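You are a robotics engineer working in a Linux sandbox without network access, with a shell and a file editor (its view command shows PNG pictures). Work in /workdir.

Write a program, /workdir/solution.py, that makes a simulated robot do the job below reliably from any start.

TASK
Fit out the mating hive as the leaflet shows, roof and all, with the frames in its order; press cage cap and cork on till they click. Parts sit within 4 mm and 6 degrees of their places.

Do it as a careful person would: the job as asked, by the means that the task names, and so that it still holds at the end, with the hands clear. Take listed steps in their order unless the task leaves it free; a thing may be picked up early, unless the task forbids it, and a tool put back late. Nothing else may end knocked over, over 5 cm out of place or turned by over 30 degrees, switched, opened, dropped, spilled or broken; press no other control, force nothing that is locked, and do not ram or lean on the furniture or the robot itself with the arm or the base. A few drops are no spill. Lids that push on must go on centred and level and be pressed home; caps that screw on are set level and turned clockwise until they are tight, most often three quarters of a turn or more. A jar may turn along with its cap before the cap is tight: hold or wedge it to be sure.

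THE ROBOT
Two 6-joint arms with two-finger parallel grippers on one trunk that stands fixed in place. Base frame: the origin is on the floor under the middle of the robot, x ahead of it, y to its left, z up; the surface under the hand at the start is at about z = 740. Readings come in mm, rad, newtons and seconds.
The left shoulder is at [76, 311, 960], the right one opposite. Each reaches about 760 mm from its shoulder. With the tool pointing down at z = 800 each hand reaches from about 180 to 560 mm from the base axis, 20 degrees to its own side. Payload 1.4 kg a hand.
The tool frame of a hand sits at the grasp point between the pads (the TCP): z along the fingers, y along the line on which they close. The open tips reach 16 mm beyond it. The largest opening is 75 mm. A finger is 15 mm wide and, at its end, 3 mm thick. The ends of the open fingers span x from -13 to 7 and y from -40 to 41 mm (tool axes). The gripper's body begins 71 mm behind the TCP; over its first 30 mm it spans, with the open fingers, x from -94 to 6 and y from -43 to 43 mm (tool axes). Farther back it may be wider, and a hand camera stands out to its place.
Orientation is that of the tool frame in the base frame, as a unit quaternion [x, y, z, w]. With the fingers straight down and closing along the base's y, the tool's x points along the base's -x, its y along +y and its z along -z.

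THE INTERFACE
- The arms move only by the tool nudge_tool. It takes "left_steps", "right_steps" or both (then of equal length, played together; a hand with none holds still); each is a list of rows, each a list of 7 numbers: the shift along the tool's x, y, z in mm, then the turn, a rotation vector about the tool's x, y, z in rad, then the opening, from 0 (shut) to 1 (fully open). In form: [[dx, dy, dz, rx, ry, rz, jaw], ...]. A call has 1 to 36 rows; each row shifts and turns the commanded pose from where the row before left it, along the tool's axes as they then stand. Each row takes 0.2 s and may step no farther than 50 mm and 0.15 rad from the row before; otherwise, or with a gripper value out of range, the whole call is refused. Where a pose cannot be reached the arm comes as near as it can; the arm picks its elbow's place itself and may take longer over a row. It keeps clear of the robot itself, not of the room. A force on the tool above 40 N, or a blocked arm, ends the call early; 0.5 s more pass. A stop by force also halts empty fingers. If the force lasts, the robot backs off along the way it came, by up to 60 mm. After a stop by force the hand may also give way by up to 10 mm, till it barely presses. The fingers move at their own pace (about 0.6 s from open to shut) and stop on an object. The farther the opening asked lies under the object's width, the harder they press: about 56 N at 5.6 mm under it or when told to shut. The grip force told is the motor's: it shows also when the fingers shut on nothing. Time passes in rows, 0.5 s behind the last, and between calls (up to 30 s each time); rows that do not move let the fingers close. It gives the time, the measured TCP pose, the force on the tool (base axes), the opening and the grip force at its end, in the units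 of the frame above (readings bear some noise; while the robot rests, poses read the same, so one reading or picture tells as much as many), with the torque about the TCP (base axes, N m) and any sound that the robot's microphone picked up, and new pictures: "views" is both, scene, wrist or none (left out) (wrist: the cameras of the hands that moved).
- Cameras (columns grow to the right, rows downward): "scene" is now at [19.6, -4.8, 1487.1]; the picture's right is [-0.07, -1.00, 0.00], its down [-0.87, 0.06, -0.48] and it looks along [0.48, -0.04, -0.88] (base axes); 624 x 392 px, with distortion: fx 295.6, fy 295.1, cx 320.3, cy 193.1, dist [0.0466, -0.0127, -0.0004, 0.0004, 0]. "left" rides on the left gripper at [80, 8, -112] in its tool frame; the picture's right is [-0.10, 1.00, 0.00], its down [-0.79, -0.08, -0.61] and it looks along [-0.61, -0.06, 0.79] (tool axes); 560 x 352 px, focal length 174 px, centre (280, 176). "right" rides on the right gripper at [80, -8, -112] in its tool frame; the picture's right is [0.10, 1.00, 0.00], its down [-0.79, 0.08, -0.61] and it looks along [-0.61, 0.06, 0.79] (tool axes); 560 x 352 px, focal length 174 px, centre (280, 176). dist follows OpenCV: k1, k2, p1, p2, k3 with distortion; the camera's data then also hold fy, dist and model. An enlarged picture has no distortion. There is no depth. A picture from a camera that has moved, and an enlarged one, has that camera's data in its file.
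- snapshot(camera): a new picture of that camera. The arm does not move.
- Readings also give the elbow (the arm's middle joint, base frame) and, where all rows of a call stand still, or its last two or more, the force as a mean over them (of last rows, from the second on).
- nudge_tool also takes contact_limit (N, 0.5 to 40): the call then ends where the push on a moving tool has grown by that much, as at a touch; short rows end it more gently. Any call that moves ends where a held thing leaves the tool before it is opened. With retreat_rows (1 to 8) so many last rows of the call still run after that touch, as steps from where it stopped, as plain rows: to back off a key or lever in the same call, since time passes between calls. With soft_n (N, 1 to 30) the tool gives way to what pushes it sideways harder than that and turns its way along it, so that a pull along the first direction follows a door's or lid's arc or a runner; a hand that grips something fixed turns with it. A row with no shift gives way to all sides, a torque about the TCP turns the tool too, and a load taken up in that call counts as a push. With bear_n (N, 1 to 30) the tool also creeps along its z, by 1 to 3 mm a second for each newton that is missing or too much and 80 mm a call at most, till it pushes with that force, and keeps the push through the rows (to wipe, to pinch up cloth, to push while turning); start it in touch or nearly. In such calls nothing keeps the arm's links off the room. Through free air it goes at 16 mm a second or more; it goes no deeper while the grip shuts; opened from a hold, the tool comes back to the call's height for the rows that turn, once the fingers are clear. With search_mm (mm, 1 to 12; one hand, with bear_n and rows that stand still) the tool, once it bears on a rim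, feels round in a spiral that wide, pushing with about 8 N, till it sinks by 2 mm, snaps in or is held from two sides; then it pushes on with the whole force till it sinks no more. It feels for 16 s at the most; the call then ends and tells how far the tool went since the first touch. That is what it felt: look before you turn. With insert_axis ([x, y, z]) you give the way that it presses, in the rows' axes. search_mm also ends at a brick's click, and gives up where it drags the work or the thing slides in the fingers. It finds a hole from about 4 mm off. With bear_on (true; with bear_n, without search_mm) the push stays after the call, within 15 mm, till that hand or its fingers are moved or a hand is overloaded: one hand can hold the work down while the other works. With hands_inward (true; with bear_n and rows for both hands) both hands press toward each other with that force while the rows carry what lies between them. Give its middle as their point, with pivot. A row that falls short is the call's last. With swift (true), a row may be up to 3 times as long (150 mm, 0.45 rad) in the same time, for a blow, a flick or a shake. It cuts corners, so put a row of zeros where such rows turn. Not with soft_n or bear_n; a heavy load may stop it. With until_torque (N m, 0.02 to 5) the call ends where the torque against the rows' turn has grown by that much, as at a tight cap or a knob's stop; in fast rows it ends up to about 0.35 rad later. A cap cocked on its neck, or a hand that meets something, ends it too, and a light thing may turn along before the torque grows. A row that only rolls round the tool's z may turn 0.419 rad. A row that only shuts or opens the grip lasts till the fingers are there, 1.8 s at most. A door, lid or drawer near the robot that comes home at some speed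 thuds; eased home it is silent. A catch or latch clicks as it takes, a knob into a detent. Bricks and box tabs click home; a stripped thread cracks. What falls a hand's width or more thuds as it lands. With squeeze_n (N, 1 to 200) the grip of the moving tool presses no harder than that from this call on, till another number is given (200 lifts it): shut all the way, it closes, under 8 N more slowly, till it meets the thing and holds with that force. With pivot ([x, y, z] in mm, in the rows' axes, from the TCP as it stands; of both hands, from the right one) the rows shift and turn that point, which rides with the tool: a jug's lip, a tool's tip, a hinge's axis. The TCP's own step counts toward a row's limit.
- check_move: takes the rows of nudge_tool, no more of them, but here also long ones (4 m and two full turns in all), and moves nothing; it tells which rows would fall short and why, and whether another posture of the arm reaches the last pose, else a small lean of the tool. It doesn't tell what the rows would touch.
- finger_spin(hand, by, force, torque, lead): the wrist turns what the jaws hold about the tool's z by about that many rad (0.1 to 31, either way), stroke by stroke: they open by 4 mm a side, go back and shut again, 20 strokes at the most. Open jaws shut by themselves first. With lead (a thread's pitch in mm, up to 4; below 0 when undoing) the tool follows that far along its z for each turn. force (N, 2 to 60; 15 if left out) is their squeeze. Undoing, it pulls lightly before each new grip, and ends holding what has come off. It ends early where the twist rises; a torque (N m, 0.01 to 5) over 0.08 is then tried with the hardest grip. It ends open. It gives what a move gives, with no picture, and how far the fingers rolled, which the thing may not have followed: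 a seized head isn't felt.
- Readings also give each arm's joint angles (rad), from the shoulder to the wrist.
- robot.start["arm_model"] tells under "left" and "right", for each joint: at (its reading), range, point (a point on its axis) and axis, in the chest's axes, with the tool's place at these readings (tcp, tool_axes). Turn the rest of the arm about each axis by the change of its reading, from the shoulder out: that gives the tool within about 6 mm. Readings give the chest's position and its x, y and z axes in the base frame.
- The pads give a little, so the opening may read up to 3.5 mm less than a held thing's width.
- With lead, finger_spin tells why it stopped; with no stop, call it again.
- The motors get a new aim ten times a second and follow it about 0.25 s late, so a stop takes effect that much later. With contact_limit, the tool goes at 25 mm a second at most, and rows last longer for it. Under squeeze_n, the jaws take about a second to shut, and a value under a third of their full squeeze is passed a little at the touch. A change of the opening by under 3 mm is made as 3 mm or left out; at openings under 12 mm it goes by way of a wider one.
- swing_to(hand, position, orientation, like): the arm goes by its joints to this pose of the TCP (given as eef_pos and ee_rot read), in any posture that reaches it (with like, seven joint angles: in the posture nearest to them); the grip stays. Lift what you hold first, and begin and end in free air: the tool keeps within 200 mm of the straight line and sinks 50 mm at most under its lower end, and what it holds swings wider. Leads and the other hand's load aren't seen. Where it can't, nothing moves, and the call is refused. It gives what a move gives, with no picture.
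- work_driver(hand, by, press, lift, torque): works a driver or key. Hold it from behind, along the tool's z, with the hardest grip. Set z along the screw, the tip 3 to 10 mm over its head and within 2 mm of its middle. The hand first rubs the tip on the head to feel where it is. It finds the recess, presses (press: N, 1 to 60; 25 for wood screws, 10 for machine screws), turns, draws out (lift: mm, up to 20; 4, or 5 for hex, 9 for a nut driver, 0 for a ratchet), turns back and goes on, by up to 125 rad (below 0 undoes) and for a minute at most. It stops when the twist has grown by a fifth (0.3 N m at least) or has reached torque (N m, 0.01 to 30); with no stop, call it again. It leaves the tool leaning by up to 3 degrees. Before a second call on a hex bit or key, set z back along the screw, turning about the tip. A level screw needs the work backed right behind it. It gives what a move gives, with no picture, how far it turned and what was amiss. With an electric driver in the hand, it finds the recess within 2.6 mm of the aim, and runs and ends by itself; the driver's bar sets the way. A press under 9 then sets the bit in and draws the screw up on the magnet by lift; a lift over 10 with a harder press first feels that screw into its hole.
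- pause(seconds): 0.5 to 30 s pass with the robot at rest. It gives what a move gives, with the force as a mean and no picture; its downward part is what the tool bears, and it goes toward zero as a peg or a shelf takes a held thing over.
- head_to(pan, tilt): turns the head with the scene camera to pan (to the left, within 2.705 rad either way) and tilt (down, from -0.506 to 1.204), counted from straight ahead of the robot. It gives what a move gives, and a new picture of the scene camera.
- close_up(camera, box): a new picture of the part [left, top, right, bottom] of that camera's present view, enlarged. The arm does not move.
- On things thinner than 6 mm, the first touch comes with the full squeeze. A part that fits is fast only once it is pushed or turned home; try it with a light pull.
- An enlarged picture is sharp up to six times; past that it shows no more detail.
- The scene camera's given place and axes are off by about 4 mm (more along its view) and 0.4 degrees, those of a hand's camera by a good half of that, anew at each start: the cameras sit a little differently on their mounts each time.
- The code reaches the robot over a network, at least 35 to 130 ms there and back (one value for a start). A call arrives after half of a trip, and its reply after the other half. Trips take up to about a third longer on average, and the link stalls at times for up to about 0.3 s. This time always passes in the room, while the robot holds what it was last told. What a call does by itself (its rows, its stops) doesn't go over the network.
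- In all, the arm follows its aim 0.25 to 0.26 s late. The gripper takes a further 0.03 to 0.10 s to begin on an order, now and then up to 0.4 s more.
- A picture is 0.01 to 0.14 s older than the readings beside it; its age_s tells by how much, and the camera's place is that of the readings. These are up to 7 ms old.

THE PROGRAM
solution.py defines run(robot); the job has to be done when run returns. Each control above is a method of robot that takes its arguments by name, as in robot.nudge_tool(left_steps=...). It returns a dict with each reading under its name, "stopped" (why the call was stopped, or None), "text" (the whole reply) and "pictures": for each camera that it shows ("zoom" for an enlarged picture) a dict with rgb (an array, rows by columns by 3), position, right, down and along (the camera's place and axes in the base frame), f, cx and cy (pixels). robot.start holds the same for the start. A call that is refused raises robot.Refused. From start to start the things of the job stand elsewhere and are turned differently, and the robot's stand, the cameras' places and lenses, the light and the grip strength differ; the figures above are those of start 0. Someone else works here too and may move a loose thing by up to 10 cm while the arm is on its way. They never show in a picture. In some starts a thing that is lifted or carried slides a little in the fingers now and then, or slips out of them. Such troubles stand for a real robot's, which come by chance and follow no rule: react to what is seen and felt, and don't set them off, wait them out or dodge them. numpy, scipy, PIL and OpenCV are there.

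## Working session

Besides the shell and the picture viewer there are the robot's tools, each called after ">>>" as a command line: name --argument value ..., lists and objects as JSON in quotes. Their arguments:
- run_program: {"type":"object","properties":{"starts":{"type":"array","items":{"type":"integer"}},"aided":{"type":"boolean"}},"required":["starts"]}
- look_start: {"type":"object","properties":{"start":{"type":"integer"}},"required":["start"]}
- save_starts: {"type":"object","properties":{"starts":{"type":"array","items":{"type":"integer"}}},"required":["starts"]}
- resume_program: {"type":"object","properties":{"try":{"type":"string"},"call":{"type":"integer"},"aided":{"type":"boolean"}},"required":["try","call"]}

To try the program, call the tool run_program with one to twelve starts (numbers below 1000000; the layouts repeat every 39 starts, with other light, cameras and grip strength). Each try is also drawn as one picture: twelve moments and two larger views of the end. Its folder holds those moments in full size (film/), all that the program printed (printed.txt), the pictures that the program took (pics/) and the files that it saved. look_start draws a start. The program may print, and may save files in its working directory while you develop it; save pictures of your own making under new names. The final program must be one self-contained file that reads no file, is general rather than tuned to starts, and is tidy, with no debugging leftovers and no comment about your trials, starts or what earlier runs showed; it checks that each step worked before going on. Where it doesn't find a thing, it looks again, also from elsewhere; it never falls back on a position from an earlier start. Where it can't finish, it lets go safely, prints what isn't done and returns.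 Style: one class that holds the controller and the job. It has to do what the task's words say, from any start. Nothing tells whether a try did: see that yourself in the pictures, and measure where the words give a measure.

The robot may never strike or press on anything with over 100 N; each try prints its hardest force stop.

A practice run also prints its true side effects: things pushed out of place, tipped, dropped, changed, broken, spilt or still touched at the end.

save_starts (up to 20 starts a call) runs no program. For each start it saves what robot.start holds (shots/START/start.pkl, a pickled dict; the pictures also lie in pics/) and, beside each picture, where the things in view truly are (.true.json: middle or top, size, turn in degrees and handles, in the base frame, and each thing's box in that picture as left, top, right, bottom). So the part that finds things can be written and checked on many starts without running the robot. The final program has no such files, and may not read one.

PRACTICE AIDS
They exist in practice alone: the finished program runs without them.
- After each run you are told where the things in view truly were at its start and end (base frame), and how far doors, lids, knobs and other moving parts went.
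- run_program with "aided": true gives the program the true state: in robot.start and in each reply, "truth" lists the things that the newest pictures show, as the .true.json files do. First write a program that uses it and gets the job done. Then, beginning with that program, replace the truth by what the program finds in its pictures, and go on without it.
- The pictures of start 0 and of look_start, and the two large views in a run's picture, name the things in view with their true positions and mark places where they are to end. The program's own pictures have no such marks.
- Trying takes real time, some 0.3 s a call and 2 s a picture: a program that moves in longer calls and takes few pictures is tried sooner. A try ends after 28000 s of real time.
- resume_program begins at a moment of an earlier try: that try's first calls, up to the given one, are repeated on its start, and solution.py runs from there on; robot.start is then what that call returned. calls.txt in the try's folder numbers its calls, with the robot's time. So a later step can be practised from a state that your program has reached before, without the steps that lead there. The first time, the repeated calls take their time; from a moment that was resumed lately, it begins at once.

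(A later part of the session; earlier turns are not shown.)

```bash
cd /workdir && cat src/40_fit.py src/50_find.py
```

```text
# ---------------------------------------------------------------- fitting shapes to pictures

TONES = np.array([[0.33, 0.45, 0.22], [1.0, -1.0, 0.0], [0.25, 0.35, -0.6]])  # from the logs of red, green, blue
WELL_BORNE = 0.42
TABLE_TONE = np.array([4.55, 0.32, 0.34])
PAINT_TONES, PAINT_SPREADS = np.split(np.array(list(COLOURS.values())), 2, axis=1)


def tones(colours):
    return np.log(colours.clip(0) + 8) @ TONES.T


def tone_of(paint, normal):
    return PAINT_TONES[paint] + (1 - normal[..., 2:].clip(0)) * SIDE_SHADE


def camera_pose(picture):
    return frame_of(picture["position"], np.array(picture["down"]), np.array(picture["along"]))


def view_of(picture, at, blind=()):
    """A picture from a camera pose; blind lists the balls that hide parts of it."""
    blind = np.reshape(blind, (-1, 4))
    return Record(at=at, f=picture["f"], centre=np.array([picture["cx"], picture["cy"]]) - 0.5,
                  size=np.array(picture["rgb"].shape[1::-1]), table=TABLE_TONE,
                  blind=blind[np.linalg.norm(blind[:, :3] - at[:3, 3], axis=1) > 65],
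                  image=cv2.GaussianBlur(picture["rgb"].astype(np.float32), (0, 0), 0.7))


def balance(view, usual):
    """The table's tone in a view: the commonest one near the usual one."""
    spots = np.array(list(product(np.arange(260, 860, 12), np.arange(-560, 560, 12), [TABLE])))
    seen = tones(sample(view.image, project(view, spots[in_sight(view, spots)])[0]))
    tone = usual
    for _ in range(8):
        weights = np.exp(-0.5 * (((seen - tone) / [0.25, 0.035, 0.035]) ** 2).sum(1))
        tone = (weights @ seen + 40 * usual) / (weights.sum() + 40)
    return tone


def project(view, points):
    """Pixels and depths of points."""
    local = carry(inverse(view.at), points)
    return view.centre + view.f * local[..., :2] / local[..., 2:].clip(1), local[..., 2]


def rays_of(view, pixels):
    return unit(np.c_[(pixels - view.centre) / view.f, np.ones(len(pixels))]) @ view.at[:3, :3].T


def sample(image, pixels):
    flat = pixels.reshape(-1, 2).astype(np.float32)
    rows = np.pad(flat, ((0, 1024 - len(flat) % 1024), (0, 0))).reshape(-1, 1024, 2)
    values = cv2.remap(image, rows, None, cv2.INTER_LINEAR, borderMode=cv2.BORDER_REPLICATE)
    return values.reshape(-1, *image.shape[2:])[:len(flat)].reshape(pixels.shape[:-1] + image.shape[2:])


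def cast(eye, rays, bodies):
    """What unit rays from an eye meet first: distance, number of the body (-1 for none), paint and normal."""
    count = len(rays)
    far, who, paint, normal = np.full(count, 1e5), np.full(count, -1), np.zeros(count, int), np.tile(Z, (count, 1))
    for number, thing in enumerate(bodies):
        origin, local = carry(inverse(thing.at), eye), rays @ thing.at[:3, :3]
        offsets = thing.shape.middles - origin
        beyond = (offsets ** 2).sum(1) - (thing.shape.halves ** 2).sum(1)
        close = (offsets @ local.T > np.sqrt(beyond.clip(0))[:, None]) | (beyond < 0)[:, None]
        for index in np.flatnonzero(close.any(1)):
            part, which = thing.shape.pieces[index], np.flatnonzero(close[index])
            slope = local[which] @ part.planes[:, :3].T + 1e-12
            cuts = -(part.planes[:, :3] @ origin + part.planes[:, 3]) / slope
            entries = np.where(slope < 0, cuts, -1e9)
            entry = entries.max(1)
            hit = (entry > 1) & (entry < np.minimum(np.where(slope < 0, 1e9, cuts).min(1), far[which]))
            which = which[hit]
            far[which], who[which], paint[which] = entry[hit], number, part.paint
            normal[which] = part.planes[entries[hit].argmax(1), :3] @ thing.at[:3, :3].T
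    return far, who, paint, normal


def in_sight(view, points, border=4):
    """Whether points lie in the picture and behind none of its blind balls."""
    pixels, depth = project(view, points)
    offsets, middles = points - view.at[:3, 3], view.blind[:, :3] - view.at[:3, 3]
    along = unit(offsets) @ middles.T
    hidden = (((middles ** 2).sum(1) - along ** 2 < view.blind[:, 3] ** 2) & (along > 0)
              & (along < np.linalg.norm(offsets, axis=-1, keepdims=True) + view.blind[:, 3]))
    return (depth > 25) & ((pixels > border) & (pixels < view.size - border)).all(-1) & ~hidden.any(-1)


def outline(view, bodies, wanted, points_each=220):
    """Points on those edges of the wanted bodies that should show, with what lies to both sides of each."""
    eye, points, tangents, owners = view.at[:3, 3], [], [], []
    for number, thing in enumerate(bodies):
        if not any(thing is other for other in wanted):
            continue
        edges = thing.shape.edges
        facing = np.einsum("ek,efk->ef", carry(inverse(thing.at), eye) - edges[:, 0], edges[:, 2:]) > 0
        sharp = (edges[:, 2] * edges[:, 3]).sum(1) < 0.7
        ends = carry(thing.at, edges[(facing.sum(1) == 1) | (facing.all(1) & sharp), :2])
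        lengths = np.linalg.norm(np.diff(project(view, ends)[0], axis=1)[:, 0], axis=1).clip(0, 900)
        step = np.clip(lengths.sum() / points_each / 2, 2.5, 14)
        marks, bounds = np.arange(step / 2, lengths.sum(), step), np.cumsum(lengths)
        edge = np.searchsorted(bounds, marks)
        tangent = ends[edge, 1] - ends[edge, 0]
        points.append(ends[edge, 1] - tangent * ((bounds[edge] - marks) / lengths[edge])[:, None])
        tangents.append(tangent)
        owners.append(np.full(len(edge), number))
    keep = in_sight(view, np.concatenate(points))
    points, tangents, owners = (np.concatenate(rows)[keep] for rows in (points, tangents, owners))
    across = unit(np.cross(points - eye, tangents))
    rays = unit(np.r_[points - 0.06 * across, points + 0.06 * across] - eye)
    far, who, paint, normal = (v.reshape(2, len(points), *v.shape[1:]) for v in cast(eye, rays, bodies))
    keep = ((np.abs(far.min(0) - np.linalg.norm(points - eye, axis=1)) < 1) & (who == owners).any(0)
            & (((normal[0] * normal[1]).sum(1) < 0.85) | (paint[0] != paint[1]) | (np.abs(far[0] - far[1]) > 2)))
    points, across = points[keep], across[keep]
    pixels, depth = project(view, points)
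    flat = across @ view.at[:3, :2]
    push = across * (view.f / depth / np.linalg.norm(flat, axis=1))[:, None]
    return Record(points=points, tangents=unit(tangents[keep]), owner=owners[keep], pixels=pixels, across=unit(flat), scale=view.f / depth,
                  slopes=np.c_[push, np.cross(points, push)], paint=paint[:, keep], normal=normal[:, keep])


def edge_weight(marks, before, after, strength):
    """How much a step in tone looks like the edge that the outline expects there."""
    wanted, spreads = tone_of(marks.paint, marks.normal)[:, :, None], PAINT_SPREADS[marks.paint][:, :, None]
    step, seen = wanted[1] - wanted[0], (after - before) * [1, 3, 3]
    misfit = np.log1p((((np.array([before, after]) - wanted) / (spreads + 0.15 * np.abs(step))) ** 2).mean(-1)).sum(0)
    step = step * [1, 3, 3]
    alike = (seen * step).sum(-1) / (np.linalg.norm(seen, axis=-1) + 0.03) / (np.linalg.norm(step, axis=-1) + 0.15)
    return 1 / (1 + np.exp(4.1 - 8 * strength / (strength + 0.1) + 0.8 * misfit - 1.3 * alike))


def crossings(view, marks, reach):
    """For each outline point the likeliest edges across it within reach: offsets (px) and weights."""
    offsets = np.arange(-reach - 4, reach + 5)
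    line = marks.pixels[:, None] + offsets[:, None] * marks.across[:, None]
    aside = marks.across[:, None, ::-1] * [-1.5, 1.5]
    colour = sum(sample(view.image, line + k * aside) for k in (-1, 0, 1)) / 3
    rise = (colour[:, 2:] - colour[:, :-2]) / (cv2.blur(colour, (5, 1))[:, 1:-1] + 8)
    strength = np.linalg.norm(rise @ TONES.T * [1, 1.5, 1.5], axis=2)
    left, middle, right = strength[:, 2:-4], strength[:, 3:-3], strength[:, 4:-2]
    tone = tones(colour) - view.table
    weight = edge_weight(marks, tone[:, 2:-6], tone[:, 6:-2], middle) * ((middle >= left) & (middle > right))
    best = np.argsort(-weight, axis=1)[:, :3 + reach // 10]
    places = offsets[4:-4] + (0.5 * (left - right) / np.minimum(left - 2 * middle + right, -1e-6)).clip(-1, 1)
    return np.take_along_axis(places, best, 1), np.take_along_axis(weight, best, 1)


def agree(slopes, places, weights, blur, worth, start, guesses):
    """Refines guesses for the unknowns till the outline lies on edges; gives the best and its covariance."""
    def pull(values, width):
        return weights * np.exp(-0.5 * ((places - (values @ slopes.T)[..., None]) / width[:, None]) ** 2)

    def merit(values, width):
        return np.log(0.1 + pull(values, width).sum(-1)) @ worth - 0.5 * ((start + values) ** 2).sum(-1)

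    spread = np.sqrt(np.mean(((guesses - guesses[0]) @ slopes.T) ** 2))
    wide = np.clip(spread / 4, 2, 7)
    values = guesses[np.argsort(-merit(guesses, np.hypot(blur, wide)))[:12]]
    values[-1] = guesses[0]
    for extra in wide * np.array([1, 0.85, 0.7, 0.55, 0.4, 0.3, 0.2, 0.1, 0, 0, 0]):
        width = np.hypot(blur, extra)
        pulls = pull(values, width)
        share = worth / width ** 2 / (0.1 + pulls.sum(-1))
        stiffness = (slopes.T * (share * pulls.sum(-1))[:, None]) @ slopes + np.eye(len(start))
        values = np.linalg.solve(stiffness, (share * (pulls * places).sum(-1) @ slopes - start)[..., None])[..., 0]
    best = merit(values, blur).argmax()
    return values[best], np.linalg.inv(stiffness[best]), pull(values[best], 1.5 * blur).max(-1)


def fit(views, bodies, wanted, play, stages=(0, 1, 2)):
    """Moves bodies and cameras till the wanted bodies' outlines lie on the edges in the views.

    play lists what may move together, and by which twists (one standard deviation each); later stages search more narrowly.
    Gives the amounts of these twists, their covariance, and for each wanted body's name how well it
    is borne out (0 to 1) and by how many points.
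    """
    count = sum(twists.shape[1] for _, twists in play)
    movers, column = {}, 0
    for members, twists in play:
        for member in members:
            moves = movers.setdefault(id(member), (member, member.at, np.zeros((6, count))))[2]
            moves[:, column:column + twists.shape[1]] = twists
        column += twists.shape[1]

    def moves_of(member):
        return movers[id(member)][2] if id(member) in movers else np.zeros((6, count))

    body_moves = np.array([moves_of(thing) for thing in bodies])
    amounts, covariance, dice = np.zeros(count), np.eye(count), np.random.default_rng(0)
    owners = support = np.zeros(0)
    for stage in stages if wanted else ():
        rows = []
        for view in views:
            marks = outline(view, bodies, wanted, 220 if stage else 110)
            if len(marks.points):
                slopes = np.einsum("nt,ntk->nk", marks.slopes, body_moves[marks.owner] - moves_of(view))
                spread = np.percentile(np.linalg.norm(slopes, axis=1), 90)
                rows.append((view, marks, slopes, np.clip(2.2 * spread / 4 ** stage, 6, 70)))
        if not rows:
            break
        reach = int(max(row[3] for row in rows))
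        places, weights = (np.concatenate(column) for column in zip(*[crossings(v, m, reach) for v, m, _, _ in rows]))
        slopes, owners = np.concatenate([row[2] for row in rows]), np.concatenate([row[1].owner for row in rows])
        blur = np.hypot(0.7, 0.4 * np.concatenate([row[1].scale for row in rows]))
        guesses = dice.normal(size=((700, 60, 12)[stage], count)) / 4 ** stage
        guesses[0] = 0
        step, covariance, support = agree(slopes.astype(np.float32), places.astype(np.float32), weights, blur,
                                          np.full(len(blur), 0.25), amounts, guesses.astype(np.float32))
        amounts = amounts + step
        for member, start, moves in movers.values():
            member.at = motion(moves @ amounts) @ start
    borne = {thing.name: (support[owners == n].sum() / max((owners == n).sum(), 1), int((owners == n).sum()))
             for n, thing in enumerate(bodies) if any(thing is other for other in wanted)}
    return Record(amounts=amounts, covariance=covariance, borne=borne)


def support(result, *things):
    """How well a fit bears some things out, or all of them."""
    shares, counts = np.reshape([result.borne[thing.name] for thing in things] or list(result.borne.values()), (-1, 2)).T
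    return shares @ counts / (counts.sum() + 8)


def around(at, reach):
    return at[:3, 3] + reach * np.r_[np.eye(3), -np.eye(3)]


def box_around(view, points, least, most):
    """The part of a view to enlarge, within limits, so that it shows some points."""
    pixels = project(view, points)[0].clip(0, view.size)
    half = view.size / 2 * np.clip((1.15 * np.ptp(pixels, axis=0) / view.size).max(), 1 / most, 1 / least)
    middle = ((pixels.min(0) + pixels.max(0)) / 2).clip(half, view.size - half)
    return np.r_[middle - half, middle + half].round().astype(int).tolist()


def stitch(pictures):
    """One picture from enlarged parts of the same view."""
    f = np.mean([p["f"] for p in pictures])
    low = np.min([-f / p["f"] * np.array([p["cx"], p["cy"]]) for p in pictures], axis=0)
    high = np.max([f / p["f"] * (np.array(p["rgb"].shape[1::-1]) - [p["cx"], p["cy"]]) for p in pictures], axis=0)
    size = tuple(int(v) for v in high - low)
    total, weights = np.zeros((*size[::-1], 3), np.float32), np.full((*size[::-1], 1), 1e-9, np.float32)
    for p in pictures:
        k = f / p["f"]
        warp = np.array([[k, 0, k * (0.5 - p["cx"]) - low[0] - 0.5], [0, k, k * (0.5 - p["cy"]) - low[1] - 0.5]])
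        weight = cv2.warpAffine(np.ones(p["rgb"].shape[:2], np.float32), warp, size, borderValue=1e-6)[..., None]
        total += weight * cv2.warpAffine(p["rgb"], warp, size, flags=cv2.INTER_CUBIC, borderMode=cv2.BORDER_REPLICATE)
        weights += weight
    return {**pictures[0], "rgb": total / weights, "f": f, "cx": -low[0], "cy": -low[1]}


# ---------------------------------------------------------------- finding things in pictures

TABLE_AREA, FAR_SIDE = ((520, 0), (350, 620)), ((900, 0), (220, 400))  # the middle and half the size of where things lie
TABLE_HALF = np.array([363, 658, 0])
HANGING = TABLE + 10  # the foot of what hangs in the rack
FAIR, SURE = 0.3, 0.52  # credits of a find


def colour_odds(tone, paint, side):
    """Log odds that a tone is that of a paint on a level or an upright face, and not background."""
    def density(middle, spread):
        return np.exp(-0.5 * (((tone - middle) / spread) ** 2).sum(-1)) / np.prod(spread, axis=-1)

    background = 0.7 * density(PAINT_TONES[0], PAINT_SPREADS[0]) + 40
    own = density(PAINT_TONES[paint] + np.multiply.outer(side, SIDE_SHADE), PAINT_SPREADS[paint])
    return np.log(own / background + 0.15).clip(max=2)


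def faces(view, bodies, thing, count):
    """Points spread over what shows of a body's faces: where, their paint, and whether they are upright."""
    corners = project(view, carry(thing.at, thing.shape.hull))[0].clip(-2000, 3000)
    steps = np.arange(8 * count)[:, None] * [0.7549, 0.5698] % 1
< truncated lines 274-310 >
...wn bodies; of the rack and its frames, only above a height."""
    covered = np.ones(view.size[::-1], np.uint8)
    covered[1:-1, 1:-1] = 0
    for thing in known:
        lowest = above if thing.kind in ("rack", *FRAMES) else 0
        for corners in (carry(thing.at, part.corners) for part in thing.shape.pieces):
            pixels, depth = project(view, corners.clip([-np.inf, -np.inf, lowest]))
            if depth.min() > 5 and corners[:, 2].max() > lowest:
                cv2.fillConvexPoly(covered, cv2.convexHull(pixels.round().astype(np.int32)), 1)
    for pixel, depth, radius in zip(*project(view, view.blind[:, :3]), view.blind[:, 3]):
        if depth > radius:
            cv2.circle(covered, tuple(int(v) for v in pixel), int(radius * view.f / depth), 1, -1)
    return 1 - cv2.dilate(covered, np.ones((5, 5), np.uint8))


def resized(view, factor):
    image = cv2.resize(view.image, None, fx=factor, fy=factor, interpolation=cv2.INTER_AREA)
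    return Record(**{**vars(view), "image": image, "f": view.f * factor, "centre": (view.centre + 0.5) * factor - 0.5,
                     "size": np.array(image.shape[1::-1])})


def evened(view, known):
    """A view with the shadows on the table evened out, and a map of how much of it looks like table."""
    small = resized(view, min(1, (view.at[2, 3] - TABLE) / view.f / 3))
    tone, free = tones(small.image) - view.table, uncovered(small, known, TABLE)
    weight = np.exp(-0.5 * ((tone[..., 1:] / [0.05, 0.08]) ** 2).sum(-1)) * free * (np.abs(tone[..., 0] + 0.6) < 1)
    light, weight, free = (cv2.resize(cv2.GaussianBlur(np.float32(plane), (0, 0), 12), tuple(view.size))
                           for plane in (weight * tone[..., 0], weight, free))
    shade = (light / (weight + 0.02)).clip(max=0)[..., None]
    return Record(**{**vars(view), "image": np.float32((view.image + 8) * np.exp(-shade) - 8),
                     "table_share": (weight + 0.02) / (free + 0.02)})


def unexpected(view, known):
    """A mask of the pixels that don't look like the known body that should show there."""
    pixels = np.indices(view.size[::-1]).reshape(2, -1)[::-1].T
    _, who, paint, normal = cast(view.at[:3, 3], rays_of(view, pixels), known)
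    off = (tones(view.image).reshape(-1, 3) - view.table - tone_of(paint, normal)) / PAINT_SPREADS[paint]
    odd = np.uint8((who >= 0) & ((off ** 2).mean(1) > 2.5)).reshape(view.size[::-1])
    return cv2.dilate(cv2.erode(odd, np.ones((3, 3), np.uint8)), np.ones((11, 11), np.uint8)) * uncovered(view, [], 0)


def heights_at(places, known):
    """The level of the table, or of the known body on it, at some places."""
    eye = np.r_[places.mean(0), 2e4]
    return (eye[2] - cast(eye, unit(np.c_[places, np.full(len(places), TABLE + 50)] - eye), known)[0]).clip(TABLE)


def landing_heights(kind, known, near, reach):
    """A function that tells how far above the table a thing would come to lie, in an attitude and at some spots."""
    ends, size = SHAPES[kind].edges[:, :2], int(max(reach) + np.linalg.norm(SHAPES[kind].half)) // 3 + 4
    cells = np.indices((2 * size, 2 * size)).reshape(2, -1).T
    relief = cv2.erode(np.float32(heights_at(near + 3 * (cells - size), known)).reshape(2 * size, -1), np.ones((3, 3), np.uint8))
    dice = np.random.default_rng(0)
    ends, shares = ends[dice.integers(len(ends), size=50)], dice.uniform(size=(50, 1))
    own = np.r_[dice.permutation(SHAPES[kind].hull)[:16], shares * ends[:, 0] + (1 - shares) * ends[:, 1]]

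    def landing(turned, spots):
        points = carry(turned, own)
        row, column = (np.int32((points[:, k, None] + spots[:, k] - near[k]) / 3 + size + 0.5) for k in (0, 1))
        return (relief[row, column] - points[:, 2:]).max(0).clip(0)
    return landing


def clues(view, known, top, spots, fallen):
    """A coarse copy of a view, with its tones and its edges by direction; blank where a thing can't show."""
    small = resized(view, min(1, 0.7 * np.median(np.linalg.norm(spots - view.at[:3, 3], axis=1)) / view.f))
    small.free = uncovered(small, known, top) | (unexpected(small, known) if fallen else 0)
    small.tone = np.float32(tones(small.image) - view.table)
    gx, gy = (cv2.Sobel(small.tone * np.float32([1, 2, 2]), -1, *order) / 4 for order in ((1, 0), (0, 1)))
    xx, yy, xy = (gx * gx).sum(-1), (gy * gy).sum(-1), (gx * gy).sum(-1)
    strength, angle = np.sqrt(xx + yy), np.arctan2(2 * xy, xx - yy)
    strength = strength ** 2 / (strength ** 2 + 0.015) * small.free
    small.edges = [strength * np.exp(3 * np.cos(angle - k * np.float32(np.pi / 4)) - 3) for k in range(8)]
    return small


def candidates(view, known, kind, rests, near, reach, fallen):
    """The poses, resting in one of the given ways within reach of a place, in the order in which they suit a view.

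    A fallen thing may lie on known bodies.
    """
    form = SHAPES[kind]
    radius, middle = np.linalg.norm(form.half), carry(rests[0], form.middle)
    step = np.clip(radius / 11, 3, 9)
    spots = np.array(list(product(*[np.arange(c - r, c + r + 1, step) for c, r in zip(near, reach)], [0])))
    pixels, depth = project(view, spots + middle)
    border = radius * view.f / depth.clip(40)[:, None] / 2
    open_table = (sample(view.table_share, pixels) > 0.15) & (gaps(np.c_[spots + middle, 0 * depth], known, 1.0) > 0)
    spots = spots[(depth > 40) & ((pixels > -border) & (pixels < view.size + border)).all(1) & (open_table | fallen | (radius > 70))]
    if not len(spots):
        return
    small = clues(view, known, carry(rests[0], form.hull)[:, 2].max() - 8, spots + middle, fallen)
    landing = fallen and landing_heights(kind, known, near, reach)
    disc = cv2.getStructuringElement(cv2.MORPH_ELLIPSE, (int(0.6 * step) * 2 + 1,) * 2)
    maps = [cv2.blur(cv2.dilate(edge, disc), (3, 3)) for edge in small.edges]
    clutter = 0.12 + 0.8 * np.mean(maps, axis=0)
    maps = [2 * (edge - clutter) * small.free for edge in maps]
    paints = sorted({part.paint for part in form.pieces})
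    maps += [0.5 * colour_odds(small.tone, paint, side) * small.free for paint in paints for side in (0, 1)]
    maps, (height, width) = np.array(maps, np.float32).ravel(), small.free.shape
    lens = np.array([[small.f, 0, small.centre[0] + 0.5], [0, small.f, small.centre[1] + 0.5], [0, 0, 1]])
    lens, eye, found = lens @ view.at[:3, :3].T, view.at[:3, 3], []
    sight = eye - spots - middle
    cells = np.round(unit(sight)[:, :2] / 0.35) @ [1, 100]
    for rest in rests:
        sweep = full_turn(kind, rest)
        yaws = np.linspace(0, sweep, int(np.ceil(sweep * radius / step / 1.5)), endpoint=False)
        patterns = {}
        for cell in np.unique(cells):
            here = spots[cells == cell]
            toward = unit(sight[cells == cell].mean(0))
            for yaw in yaws:
                key = round(wrap(np.arctan2(toward[1], toward[0]) - yaw) / 0.4), round(np.arcsin(toward[2]) / 0.25)
                if key not in patterns:
                    patterns[key] = pattern(kind, rest, key[0] * 0.4, key[1] * 0.25)
                marks, face = patterns[key]
                turned = spin(Z, yaw)
                if fallen:
                    here[:, 2] = landing(turned @ rest, here)
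                base = np.float32((here - eye) @ lens.T)
                ends = project(small, carry(turned, np.array([marks[0], marks[0] + marks[1]])) + here.mean(0))[0]
                layer = np.r_[np.round(np.arctan2(*(ends[1] - ends[0]).T[::-1]) * 8 / np.pi + 4) % 8,
                              8 + 2 * np.searchsorted(paints, face.paint) + face.side].astype(np.int32)
                own = np.float32(carry(turned, np.r_[marks[0], face.points]) @ lens.T)
                nearness = 1 / np.maximum(own[:, 2:] + base[:, 2], 1)
                column, row = (((own[:, k, None] + base[:, k]) * nearness).clip(0, size - 1).astype(np.int32)
                               for k, size in enumerate((width, height)))
                score = maps.take(row * width + column + (layer * height * width)[:, None]).mean(0)
                for _ in range(3):
                    peak = here[score.argmax()].copy()
                    found.append((score.max(), peak, turned @ rest))
                    score[np.abs(here[:, 0] - peak[0]) + np.abs(here[:, 1] - peak[1]) < 4 * step] = 0
    best = []
    for score, spot, turned in sorted(found, key=lambda entry: -entry[0])[:300]:
        at = pose(spot) @ turned
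        if score > 0.02 and all(mismatch(kind, at, other) > 2.5 * step for other in best) and fits_in(kind, at, known, 2 * step):
            best.append(at)
            yield at


def fits_in(kind, at, known, overlap):
    """Whether a thing in a pose reaches no farther than so much into the known things."""
    form = SHAPES[kind]
    core = (form.middles + (form.halves - overlap).clip(0) * np.array(list(product((-1, 0, 1), repeat=3)))[:, None]).reshape(-1, 3)
    return (gaps(np.c_[carry(at, core), np.zeros(len(core))], known, 1.0) < -overlap / 3).mean() < 0.08


def pattern(kind, rest, azimuth, elevation):
    """Some edge points (with their directions) and face points of a resting thing, as seen from a direction."""
    thing = body(kind, rest)
    toward = np.array([np.cos(azimuth) * np.cos(elevation), np.sin(azimuth) * np.cos(elevation), np.sin(elevation)])
    view = Record(at=frame_of(carry(rest, thing.shape.middle) + 700 * toward, np.cross(toward, [0.01, 0, 1]), -toward),
                  f=1400, centre=np.full(2, 1000.0), size=np.full(2, 2000), blind=np.zeros((0, 4)))
    marks = outline(view, [thing], [thing], 60)
    some = np.linspace(0, len(marks.points) - 1, 40).astype(int)
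    return (marks.points[some], marks.tangents[some]), faces(view, [thing], thing, 24)


def mismatch(kind, first, second):
    """How far the corners of a thing lie apart in two poses, allowing for its symmetry."""
    hull = SHAPES[kind].hull
    return np.linalg.norm(carry(first @ likenesses(kind), hull) - carry(second, hull), axis=-1).max(-1).min()


def on_table(thing, shift, turn):
    """The play of a thing that may slide and turn on its support."""
    return [thing], freedoms(pose(carry(thing.at, thing.shape.middle)), [shift, shift, 0, 0, 0, turn])


def in_the_air(thing, shift, turn):
    """The play of a thing that may also be tilted or raised."""
    return [thing], freedoms(pose(middle_of(thing)), [shift] * 3 + [turn] * 3)


def search(views, known, kind, rests, near, reach, fallen=False):
    """The best supported pose of a thing near a place, with its proof; None if nothing there resembles it."""
    views, found = [evened(view, known) for view in views], []

    def tried(at, play, turn):
        thing = body(kind, at)
        fit(views, known + [thing], [thing], [play(thing, 4, turn)], stages=(0, 1))
        thing.proof = proof(views, known + [thing], thing)
        return thing if fits_in(kind, thing.at, known, 6) and corners_of(thing)[:, 2].min() > TABLE - 4 else None

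    for view in views:
        for rank, at in zip(range(16), candidates(view, known, kind, rests, near, reach, fallen)):
            if rank > 4 and any(found) and credit(best_of(found).proof) > SURE:
                break
            found.append(tried(at, on_table, 5 / np.linalg.norm(SHAPES[kind].half)))
            propped = fallen and tried(at, in_the_air, 10 * DEG)
            if propped:
                propped.proof.edges *= 0.85
                found.append(propped)
    return best_of(found)


def best_of(finds):
    return max(filter(None, finds), key=lambda thing: credit(thing.proof), default=None)


def credit(shown):
    return shown.edges * shown.colour ** 0.5 * min(1, 0.5 + shown.share)


def find(views, known, kind):
    """Looks all over the table for a thing as it usually stands; frames and feeder may hang in the rack."""
    frames = [thing.at[:2, 3] for thing in known if thing.kind in FRAMES and not thing.base]
    row = (np.mean(frames, axis=0), (125, 125)) if frames else TABLE_AREA
    if kind in FRAMES:
        top = search(views, known, kind + " top", [pose(HANGING * Z)], *row)
        return top and Record(**vars(body(kind, top.at)), proof=top.proof)
    for rack in (thing for thing in known if thing.kind == "rack" and kind == "feeder"):
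        found = search(views, known, kind, [pose(HANGING * Z)], rack.at[:2, 3], (130, 130))
        if found and credit(found.proof) > FAIR and (np.abs(carry(inverse(rack.at), found.at[:3, 3])[:2]) < [115, 25]).all():
            return found
    return search(views, known, kind, rests_of(kind)[:1], *{"rack": row, "leaflet": FAR_SIDE}.get(kind, TABLE_AREA))


def find_table(view):
    """The lines (outward normal and offset) that bound the table's top, whose outline parts the colours best."""
    sides = np.array([X, Y, -X, -Y])
    outward = np.repeat(sides, 30, axis=0)
    rim = (outward + np.cross(Z, outward) * np.tile(np.linspace(-0.95, 0.95, 30), 4)[:, None]) * TABLE_HALF
    places = np.array(list(product(range(450, 820, 6), range(-240, 241, 6), [TABLE], np.arange(-4, 5, 2) * DEG)))
    tops = pose(places[:, :3], np.outer(places[:, 3], Z))
    inner, outer = (tones(sample(view.image, project(view, carry(tops, rim + off * outward))[0])) for off in (-8, 8))
    top = tops[np.linalg.norm((inner - outer) * [1, 3, 3], axis=-1).clip(max=0.5).mean(1).argmax()]
    normals = sides @ top[:3, :3].T
    return np.c_[normals[:, :2], -normals @ top[:3, 3] - np.abs(sides) @ TABLE_HALF]


def visible(view, bodies, points):
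    offsets = points - view.at[:3, 3]
    return in_sight(view, points) & (cast(view.at[:3, 3], unit(offsets), bodies)[0] > np.linalg.norm(offsets, axis=1) - 1)


def sharpness(view, bodies, points):
    """How well (0 to 1) a view would show small things at some points."""
    return visible(view, bodies, points) * (1.3 * view.f / np.linalg.norm(points - view.at[:3, 3], axis=1)).clip(max=1)


def choose_viewpoint(arm, points, needs, obstacles, dice):
    """The tool pose from which a hand's camera shows the neediest points best, and its merit."""
    tips = dice.uniform((220, -600, 850), (660, 600, 1020), (4000, 3))
    azimuths = np.arctan2(*(tips - shoulder(arm.hand)).T[1::-1])
    tools = (pose(tips) @ spin(Z, azimuths) @ spin(Y, np.pi - dice.uniform(-0.3, 0.8, len(tips)))
             @ spin(Z, dice.uniform(-1.6, 1.6, len(tips))))
    tools = tools[solve(arm.hand, tools)[1] > 0.25][:600]
    hands = carry_balls(tools, hand_balls(arm.hand, arm.opening))
    balls = np.concatenate([hands, arm_balls(arm.hand, solve(arm.hand, tools)[0])[:, 3:]], 1)
    clear = np.flatnonzero((gaps(balls, obstacles, 50.0).min(1) > 45) & (off_robot(balls) > 25))
    views = [Record(**{**vars(arm.lens), "at": tools[k] @ arm.mount, "blind": hands[k, :2 * len(FINGER)]}) for k in clear]
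    likely = np.argsort([-needs @ sharpness(view, [], points) for view in views])[:60]
    merit, best = max((needs @ sharpness(views[k], obstacles, points), k) for k in likely)
    return Record(arm=arm, tool=tools[clear[best]], merit=merit)
```

```bash
cd /workdir && sed -n 18,62p src/50_find.py; cat src/60_plan.py
```

```text
def faces(view, bodies, thing, count):
    """Points spread over what shows of a body's faces: where, their paint, and whether they are upright."""
    corners = project(view, carry(thing.at, thing.shape.hull))[0].clip(-2000, 3000)
    steps = np.arange(8 * count)[:, None] * [0.7549, 0.5698] % 1
    rays = rays_of(view, corners.min(0) + steps * np.ptp(corners, axis=0))
    rays = rays[cast(view.at[:3, 3], rays, [thing])[1] == 0][:count]
    far, who, paint, normal = cast(view.at[:3, 3], rays, [thing] + [other for other in bodies if other is not thing])
    points = view.at[:3, 3] + far[:, None] * rays
    seen = (who == 0) & in_sight(view, points)
    return Record(points=points[seen], paint=paint[seen], side=normal[seen, 2] < 0.5, share=seen.sum() / max(len(rays), 1))


def balanced(values, groups):
    """A mean that falls steeply where any one group's values are low."""
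    counts = np.bincount(np.array(groups, int))
    means = (np.bincount(np.array(groups, int), values) + 0.1) / (counts + 1)
    return np.prod(means ** (counts / max(len(groups), 1))) * len(groups) / (len(groups) + 3)


def proof(views, bodies, thing):
    """How well the views bear a body out: by edges and by colour (each about 0 to 1), and how much of it shows."""
    edges, runs, colours, paints, share = [], [], [], [], 0
    others = [other for other in bodies if other is not thing]
    for number, view in enumerate(views):
        marks, face = outline(view, bodies, [thing], 120), faces(view, bodies, thing, 150)
        if len(marks.points) and len(face.points):
            beside = [cast(view.at[:3, 3], rays_of(view, marks.pixels + side * marks.across), others)[1] for side in (-3, 3)]
            own = beside[0] == beside[1]
            places, weights = crossings(view, marks, 4)
            edges += list((weights * np.exp(-0.5 * places ** 2 / (1 + (0.6 * marks.scale[:, None]) ** 2))).max(1)[own])
            runs += list(4 * number + np.round(np.arctan2(*marks.across[own].T) * 4 / np.pi) % 4)
            seen = tones(sample(view.image, project(view, face.points)[0])) - view.table
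            off = (seen - PAINT_TONES[face.paint] - np.outer(face.side, SIDE_SHADE)) / PAINT_SPREADS[face.paint]
            colours += list(1 / (1 + ((off ** 2).mean(1) / 3) ** 2))
            paints += list(face.paint)
            share = max(share, face.share)
    return Record(edges=balanced(edges, runs), colour=balanced(colours, paints), share=share)


def uncovered(view, known, above):
    """A mask of the pixels that show neither the robot nor known bodies; of the rack and its frames, only above a height."""
    covered = np.ones(view.size[::-1], np.uint8)
    covered[1:-1, 1:-1] = 0
    for thing in known:
# ---------------------------------------------------------------- clearances

ROBOT = body("robot", pose())


def gaps(balls, bodies, far=40.0):
    """Distance from each ball to the nearest body, up to a limit."""
    flat = np.array(balls.reshape(-1, 4).T, np.float32, order="C")
    points, radii, least = flat[:3], flat[3], np.full(flat.shape[1], far, np.float32)
    for thing in bodies:
        form, corners = thing.shape, np.float32(corners_of(thing))[..., None]
        near = np.flatnonzero(np.maximum(corners.min(0) - points, points - corners.max(0)).max(0) < least + radii)
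        if len(near):
            local = np.float32(thing.at[:3, :3].T @ (points[:, near] - thing.at[:3, 3:]))
            offsets = np.abs(local[:, None] - np.float32(form.middles.T[..., None]))
            offsets[0, form.round] = np.hypot(offsets[0, form.round], offsets[1, form.round])
            offsets[1, form.round] = 0
            outside = offsets - np.float32(form.halves.T[..., None])
            distance = np.sqrt((np.maximum(outside, 0) ** 2).sum(0)) + np.minimum(outside.max(0), 0)
            least[near] = np.minimum(least[near], distance.min(0) - radii[near])
    return least.reshape(balls.shape[:-1])


def over_table(balls):
    return (balls[..., 2] - balls[..., 3] - TABLE).min(-1)


def off_table(points, ground):
    """How far points reach beyond the lines that bound the table's top."""
    return (points[..., :2] @ ground[:, :2].T + ground[:, 2]).max((-1, -2))


def off_robot(balls):
    """How far the balls stay from where the robot's guard against itself begins."""
    return gaps(np.concatenate([balls[..., :3], balls[..., 3:].clip(20)], -1), [ROBOT]).min(-1)


@cache
def filling(kind):
    """Balls that fill a thing's outline."""
    form = SHAPES[kind]
    counts = np.ceil(2 * form.half / np.clip(form.half.max() / 3.5, 12, 30)).astype(int)
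    cell = form.half / counts
    middles = np.array(list(product(*[np.linspace(-h, h, n) for h, n in zip(form.half - cell, counts)]))) + form.middle
    balls = np.c_[middles, np.full(len(middles), 0.8 * np.linalg.norm(cell))]
    return balls[gaps(balls, [body(kind, pose())]) < 0]


# ---------------------------------------------------------------- grasps

def all_round(middle, width, cost):
    return [(middle, np.array([np.cos(a), np.sin(a), 0]), width, cost) for a in np.arange(6) * np.pi / 6]


# Where the fingers may pinch a thing: the middle, the line of closing, the width, and how poor a hold it is.
FRAME_PINCHES = [((0, 0, 87), X, 19, 0), ((0, 22, 87), X, 19, 1.5), ((0, 67, 89), Z, 10, 5), ((0, 54, 50), X, 19, 6)]
PINCHES = {
    "box": ([((x, 0, 120), X, 14.4, 0) for x in (-111.8, 111.8)]
            + [((x, y, 110), Y, 14.5, 1) for x in (-80, -10, 75) for y in (-72.7, 72.7)]),
    "guard": ([((0, -17, 47), X, 8, 0), ((0, -21, 52), X, 8, 0.5)]
              + [((side * x, -2, z), Y, 4, 0.5) for x, z in ((22, 46), (31, 38), (32, 48)) for side in (1, -1)]),
    "landing board": [((0, -30, 19), X, 14, 0), ((0, -30, 19), Y, 14, 0.3)],
    "foundation frame": FRAME_PINCHES, "brood frame": FRAME_PINCHES, "honey frame": FRAME_PINCHES,
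    "feeder": [((0, 0, 84), X, 46, 0), ((21.25, 0, 82), X, 3.5, 0.5), ((21.25, -20, 82), X, 3.5, 1.5),
               ((21.25, 20, 82), X, 3.5, 1.5), ((0, 66, 89), Z, 10, 4)],
    "float": all_round((0, 0, 78), 11.4, 0) + all_round((0, 0, 40), 11.4, 1),
    "crown board": [((x, 0, 18), Y, 11, abs(x) / 20) for x in (-25, 0, 25)],
    "cage": ([((0, 0, 62), X, 18, 0), ((0, 13, 62), X, 18, 1), ((0, 0, 62), Y, 40, 0.5), ((0, 10, 40), X, 12, 1),
              ((0, 0, 30), Y, 34, 1)] + all_round((0, 0, 69), 11.4, 1)),
    "cap": [((0, 0, 8), X, 19, 0), ((0, 0, 6), Z, 12, 1)],
    "cork": [((0, 0, 18), X, 35.6, 0), ((0, 0, 12), Z, 24, 1)],
    "roof": [((0, 0, 57), Y, 17, 0), ((14, 0, 57), Y, 17, 2)]}
PAD = np.array([(x, 0, z, 0) for x in np.arange(-5, 6, 2) for z in np.arange(-5, 16, 2)], float)
SPARE_OPENINGS = np.array([9, 15, 26])
BACKING = pose(np.outer([0, 14, 32, 55], -Z))
HANDS = list(SIDE)


@cache
def grasps_of(kind):
    """Tool poses in a thing's own axes that pinch it well; those that its symmetry makes alike share a row."""
    options = []
    for middle, axis, width, cost in PINCHES[kind]:
        for angle, flip, shallow in product(np.arange(30) * 12 * DEG, (1, -1), (1, 6, 10, 13)):
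            along = carry(spin(axis, angle), X if axis[2] else Z)
            options.append((frame_of(middle - shallow * along, flip * axis, along), width, cost))
    tools, widths, costs = (np.array(column) for column in zip(*options))
    itself = [body(kind, pose())]
    own = gaps(carry_balls(tools[:, None] @ BACKING, hand_balls("left", widths[:, None] + 8)), itself, 4.0).min((1, 2))
    pads = PAD + np.multiply.outer(widths[:, None] / 2 - 1.2, [0, 1, 0, 0])
    area = 4 * (gaps(carry_balls(tools, pads), itself, 1.0) < 0).sum(1)
    keep = (own > 2) & (area >= 36)
    tools = likenesses(kind) @ tools[keep, None]
    return Record(tools=tools.reshape(-1, 4, 4), alike=tools.shape[1], widths=np.repeat(widths[keep], tools.shape[1]),
                  costs=np.repeat(costs[keep] + (4 - own[keep]) / 2 + 130 / area[keep], tools.shape[1]))


def shun(kind, tool):
    """Makes the grasps dearer that resemble one which has failed."""
    grasps = grasps_of(kind)
    offsets = inverse(tool) @ grasps.tools
    near = np.exp(-(turn_of(offsets) ** 2).sum(1) / 0.3 ** 2 - (offsets[:, :3, 3] ** 2).sum(1) / 15 ** 2)
    grasps.costs = grasps.costs + 3 * np.repeat(near.reshape(-1, grasps.alike).max(1), grasps.alike)


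def strain(room):
    """The cost of coming close to a joint's limit."""
    return np.where(room > 0.05, 2 * ((0.3 - room).clip(0) / 0.2) ** 2, np.inf)


def crowding(margin):
    """The cost of coming close to another thing."""
    return np.where(margin > 1, ((8 - margin).clip(0) / 4) ** 2, np.inf)


def rough_costs(grasps, ways):
    """For each way (poses of a thing, from its rest outward), hand and grasp: a cost that heeds only reach and table."""
    costs, heights = np.full((len(ways), 2, len(grasps.tools)), np.inf), {}
    for row, way in zip(costs, ways):
        level = way[0, 2].round(3).tobytes()
        if level not in heights:
            heights[level] = over_table(carry_balls(way[0] @ grasps.tools, hand_balls("left", grasps.widths + 9)))
        above = np.flatnonzero(heights[level] > 0.5)
        for side, hand in enumerate(HANDS):
            some = above[solve(hand, way[0] @ grasps.tools[above])[1] > 0.05]
            tools = np.array([way[0] @ grasps.tools[some] @ BACKING[-1], *(way[[0, -1], None] @ grasps.tools[some])])
            row[side, some] = strain(solve(hand, tools)[1].min(0)) + grasps.costs[some] + 1 + tools[1, :, 2, 2]
    return costs


def exact_costs(tools, widths, way, hand, obstacles):
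    """What nearness to other things adds to the cost of some grasps, and the best opening for each."""
    empty, laden = way[0] @ tools[:, None] @ BACKING, way @ tools[:, None]
    q, room = solve(hand, np.concatenate([empty, laden], 1))
    links = arm_balls(hand, q)[..., 4:, :]

    def hands(poses, spare):
        return carry_balls(poses, hand_balls(hand, widths[:, None] + spare))

    def clearance(balls):
        return gaps(balls, obstacles, 13.0).min((1, 2))

    margins = np.array([np.minimum(clearance(hands(empty, spare)), spare / 2) for spare in SPARE_OPENINGS])
    margin = np.minimum(margins.max(0), np.minimum(clearance(hands(laden, 0)), clearance(links) - 4))
    own = off_robot(np.concatenate([hands(np.concatenate([empty, laden], 1), 9), links], 2)).min(1)
    allowed = (own > 3) & (room.min(1) > 0.05) & (over_table(links).min(1) > 10)
    spare = SPARE_OPENINGS[(margins + 0.02 * SPARE_OPENINGS[:, None]).argmax(0)]
    return np.where(allowed, crowding(margin) + ((40 - own).clip(0) / 10) ** 2, np.inf), widths + spare


def refine(costs, openings, merits, grasps, way, obstacles):
    """Makes the most promising rough costs (by hand and grasp) of a way exact; those then have an opening."""
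    for side, hand in enumerate(HANDS):
        if not openings[side].any():
            some = np.flatnonzero(np.isfinite(costs[side]))
            balls = carry_balls(way[0] @ grasps.tools[some], hand_balls(hand, grasps.widths[some] + 9))
            costs[side, some[(gaps(balls, obstacles, 2.0).min(1) < 1) | (off_robot(balls) < 3)]] = np.inf
    merits = np.where(openings > 0, np.inf, costs + merits)
    sides, best = np.unravel_index(np.argsort(merits, axis=None)[:min(30, np.isfinite(merits).sum())], merits.shape)
    for side in set(sides):
        some = best[sides == side]
        extra, openings[side, some] = exact_costs(grasps.tools[some], grasps.widths[some], way, HANDS[side], obstacles)
        costs[side, some] += extra


def best_hold(grasps, way, obstacles, priors=0.0):
    """The hand and grasp that suit a way best, given what each costs beforehand; None if none will do."""
    costs = rough_costs(grasps, [way])[0] + priors
    openings = np.zeros_like(costs)
    while np.isfinite(costs).any():
        side, index = np.unravel_index(costs.argmin(), costs.shape)
        if openings[side, index]:
            return Record(hand=HANDS[side], tool=grasps.tools[index], width=grasps.widths[index], leave=way, join=way,
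                          openings=[openings[side, index]] * 2, cost=costs[side, index])
        refine(costs, openings, 0, grasps, way, obstacles)
    return None


def choose_moves(grasps, start, goals, stops, obstacles):
    """The best chain of moves that takes a thing from a way to one of the goals, by as few stops as will do.

    Each move tells the hand, the grasp, the ways that it leaves and joins, and the opening at both.
    """
    ways, count = [start, *goals], len(grasps.tools)
    ends = np.arange(1, len(ways))
    costs = rough_costs(grasps, ways).reshape(len(ways), -1, grasps.alike)
    openings = np.zeros_like(costs)

    def best_chain(length):
        layers = [np.array([0])] + [np.arange(ends[-1] + 1, len(ways))] * (length - 1) + [ends]
        least, reached, holding = costs.min(2), [np.zeros(1)], []
        for here, there in zip(layers, layers[1:]):
            holding.append((reached[-1][:, None] + least[here]).min(0))
            reached.append((holding[-1] + least[there]).min(1))
        row, chain = ends[reached[-1].argmin()], []
        for layer, held, before in zip(layers[-2::-1], holding[::-1], reached[-2::-1]):
            hold = (held + least[row]).argmin()
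            chain.insert(0, (layer[(before + least[layer, hold]).argmin()], row, hold))
            row = chain[0][0]
        return reached[-1].min(), chain

    def move(source, target, hold):
        options = [hold * grasps.alike + costs[row, hold].argmin() for row in (source, target)]
        first, second = (grasps.tools[option % count] for option in options)
        return Record(hand=HANDS[options[0] // count], tool=first, width=grasps.widths[options[0] % count],
                      leave=ways[source], join=ways[target] @ second @ inverse(first),
                      openings=[openings[row].ravel()[option] for row, option in zip((source, target), options)],
                      cost=costs[[source, target], hold].min(1).sum())

    for length in (1, 2, 3) if goals else ():
        if length == 2:
            more = stops() if np.isfinite(costs[0]).any() and np.isfinite(costs[1:]).any() else []
            if not more:
                break
            ways += more
            costs = np.r_[costs, rough_costs(grasps, more).reshape(len(more), -1, grasps.alike)]
            openings = np.r_[openings, np.zeros_like(costs[-len(more):])]
        for _ in range(120):
            total, chain = best_chain(length)
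            if np.isinf(total):
                break
            unsure = [(row, other) for *rows, hold in chain for row, other in (rows, rows[::-1])
                      if not openings[row, hold, costs[row, hold].argmin()]]
            if not unsure:
                return [move(*link) for link in chain]
            for row, other in unsure:
                merits = np.repeat(costs[other].min(1), grasps.alike).reshape(2, count)
                refine(costs[row].reshape(2, count), openings[row].reshape(2, count), merits, grasps, ways[row], obstacles)
    return None


def lifting_way(kind, at, obstacles):
    """Poses straight up from a thing's rest till it is clear of what stands around it."""
    heights = np.arange(30, 160, 14)
    clear = gaps(carry_balls(pose(np.outer(heights, Z)) @ at, filling(kind)), obstacles).min(1) > 5
    return pose(np.outer(np.linspace(0, heights[clear.argmax()], 4), Z)) @ at


def free_stops(kind, rest, obstacles, kept_clear, ground):
    """Ways to set a thing down in one of its rests where the table is free."""
    spots = np.array(list(product(np.arange(230, 700, 20), np.arange(-660, 661, 20), [0])))
    turned = spin(Z, np.arange(0, full_turn(kind, rest), 30 * DEG)) @ rest
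    balls = carry_balls(pose(spots)[:, None] @ turned, filling(kind))
    room = np.minimum(gaps(balls, obstacles, 60.0).min(-1), gaps(balls, kept_clear, 60.0).min(-1) + 12)
    reach = np.min([np.abs(np.linalg.norm((spots - shoulder(hand))[:, :2], axis=1) - 400) for hand in HANDS], axis=0)
    merit = np.where((off_table(balls, ground) < -20) & (room > 15), room - (reach[:, None] - 80).clip(0) / 4, -np.inf)
    stops = []
    while np.isfinite(merit).any() and len(stops) < 200:
        best = merit.max(1).argmax()
        stops += [pose(np.outer([0, 12, 30], Z) + spots[best]) @ at for at in turned[np.isfinite(merit[best])]]
        merit[np.linalg.norm(spots - spots[best], axis=1) < 70] = -np.inf
    return stops


# ---------------------------------------------------------------- paths through free air

def span(hand, first, second):
    """A measure (mm) of the way between two postures."""
    levers = np.array([480, 480, 400, 330, 300, 260])
    return np.linalg.norm((first - second) * levers, axis=-1)


def find_path(hand, start, end, clearance, dice):
    """Postures from start to end whose straight joins keep clear; clearance gives the margin of postures."""
    def clear(firsts, seconds):
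        counts = (span(hand, firsts, seconds) / 18).astype(int) + 2
        join = np.repeat(np.arange(len(counts)), counts)
        shares = np.concatenate([np.linspace(0, 1, count) for count in counts])[:, None]
        postures = firsts[join] + shares * (seconds - firsts)[join]
        needed = np.minimum(*(margin + wanted / 140 * span(hand, postures, q) - 1.5 for margin, q in zip(at_ends, (start, end))))
        return np.bincount(join, clearance(postures) < needed.clip(max=wanted)) == 0

    def grow(tree):
        """Adds branches, mostly upward ones, to a list of paths."""
        stems = [tree[k] for k in dice.integers(len(tree), size=100)]
        tips = np.array([stem[-1] for stem in stems])
        tools, wander = forward(hand, tips), dice.uniform(0, 1, (100, 1)) ** 2
        turned = pose(turn=0.45 * wander * dice.normal(size=(100, 3))) @ tools
        turned[:, :3, 3] = tools[:, :3, 3] + 80 * wander * dice.normal(size=(100, 3)) + np.outer(dice.uniform(0, 180, 100), Z)
        postures, room = solve(hand, turned)
        postures[room < 0.06] = tips[room < 0.06] + 0.15 * dice.normal(size=((room < 0.06).sum(), 6))
        good = (solve(hand, forward(hand, postures))[1] > 0.06) & clear(tips, postures)
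        tree += [np.r_[stems[k], postures[[k]]] for k in np.flatnonzero(good)]

    def length(path):
        return span(hand, path[:-1], path[1:]).sum() + 40 * len(path)

    def shortened(path):
        skip = np.flatnonzero(clear(np.tile(path[0], (len(path) - 1, 1)), path[1:])).max(initial=0) + 1
        return np.r_[path[:1], shortened(path[skip:])] if skip < len(path) - 1 else path[[0, -1]]

    at_ends, outs, ins = clearance(np.array([start, end])), [start[None]], [end[None]]
    for wanted in (28, 28, 28, 28, 14, 14, 14, 7, 7, 7, 7):
        firsts, seconds = (np.array([path[-1] for path in tree]) for tree in (outs, ins))
        joins = span(hand, firsts[:, None], seconds)
        totals = np.add.outer(*([length(path) for path in tree] for tree in (outs, ins))) + joins
        some = np.r_[np.argsort(totals, axis=None)[:30], np.argsort(joins, axis=None)[:20], dice.permutation(joins.size)[:25]]
        for batch in np.array_split(sorted(set(some), key=totals.item), len(some) // 15 + 1):
            first, second = np.unravel_index(batch, totals.shape)
            for k in np.flatnonzero(clear(firsts[first], seconds[second]))[:1]:
                return shortened(np.r_[outs[first[k]], ins[second[k]][::-1]])
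        grow(outs)
        grow(ins)
    return None
```

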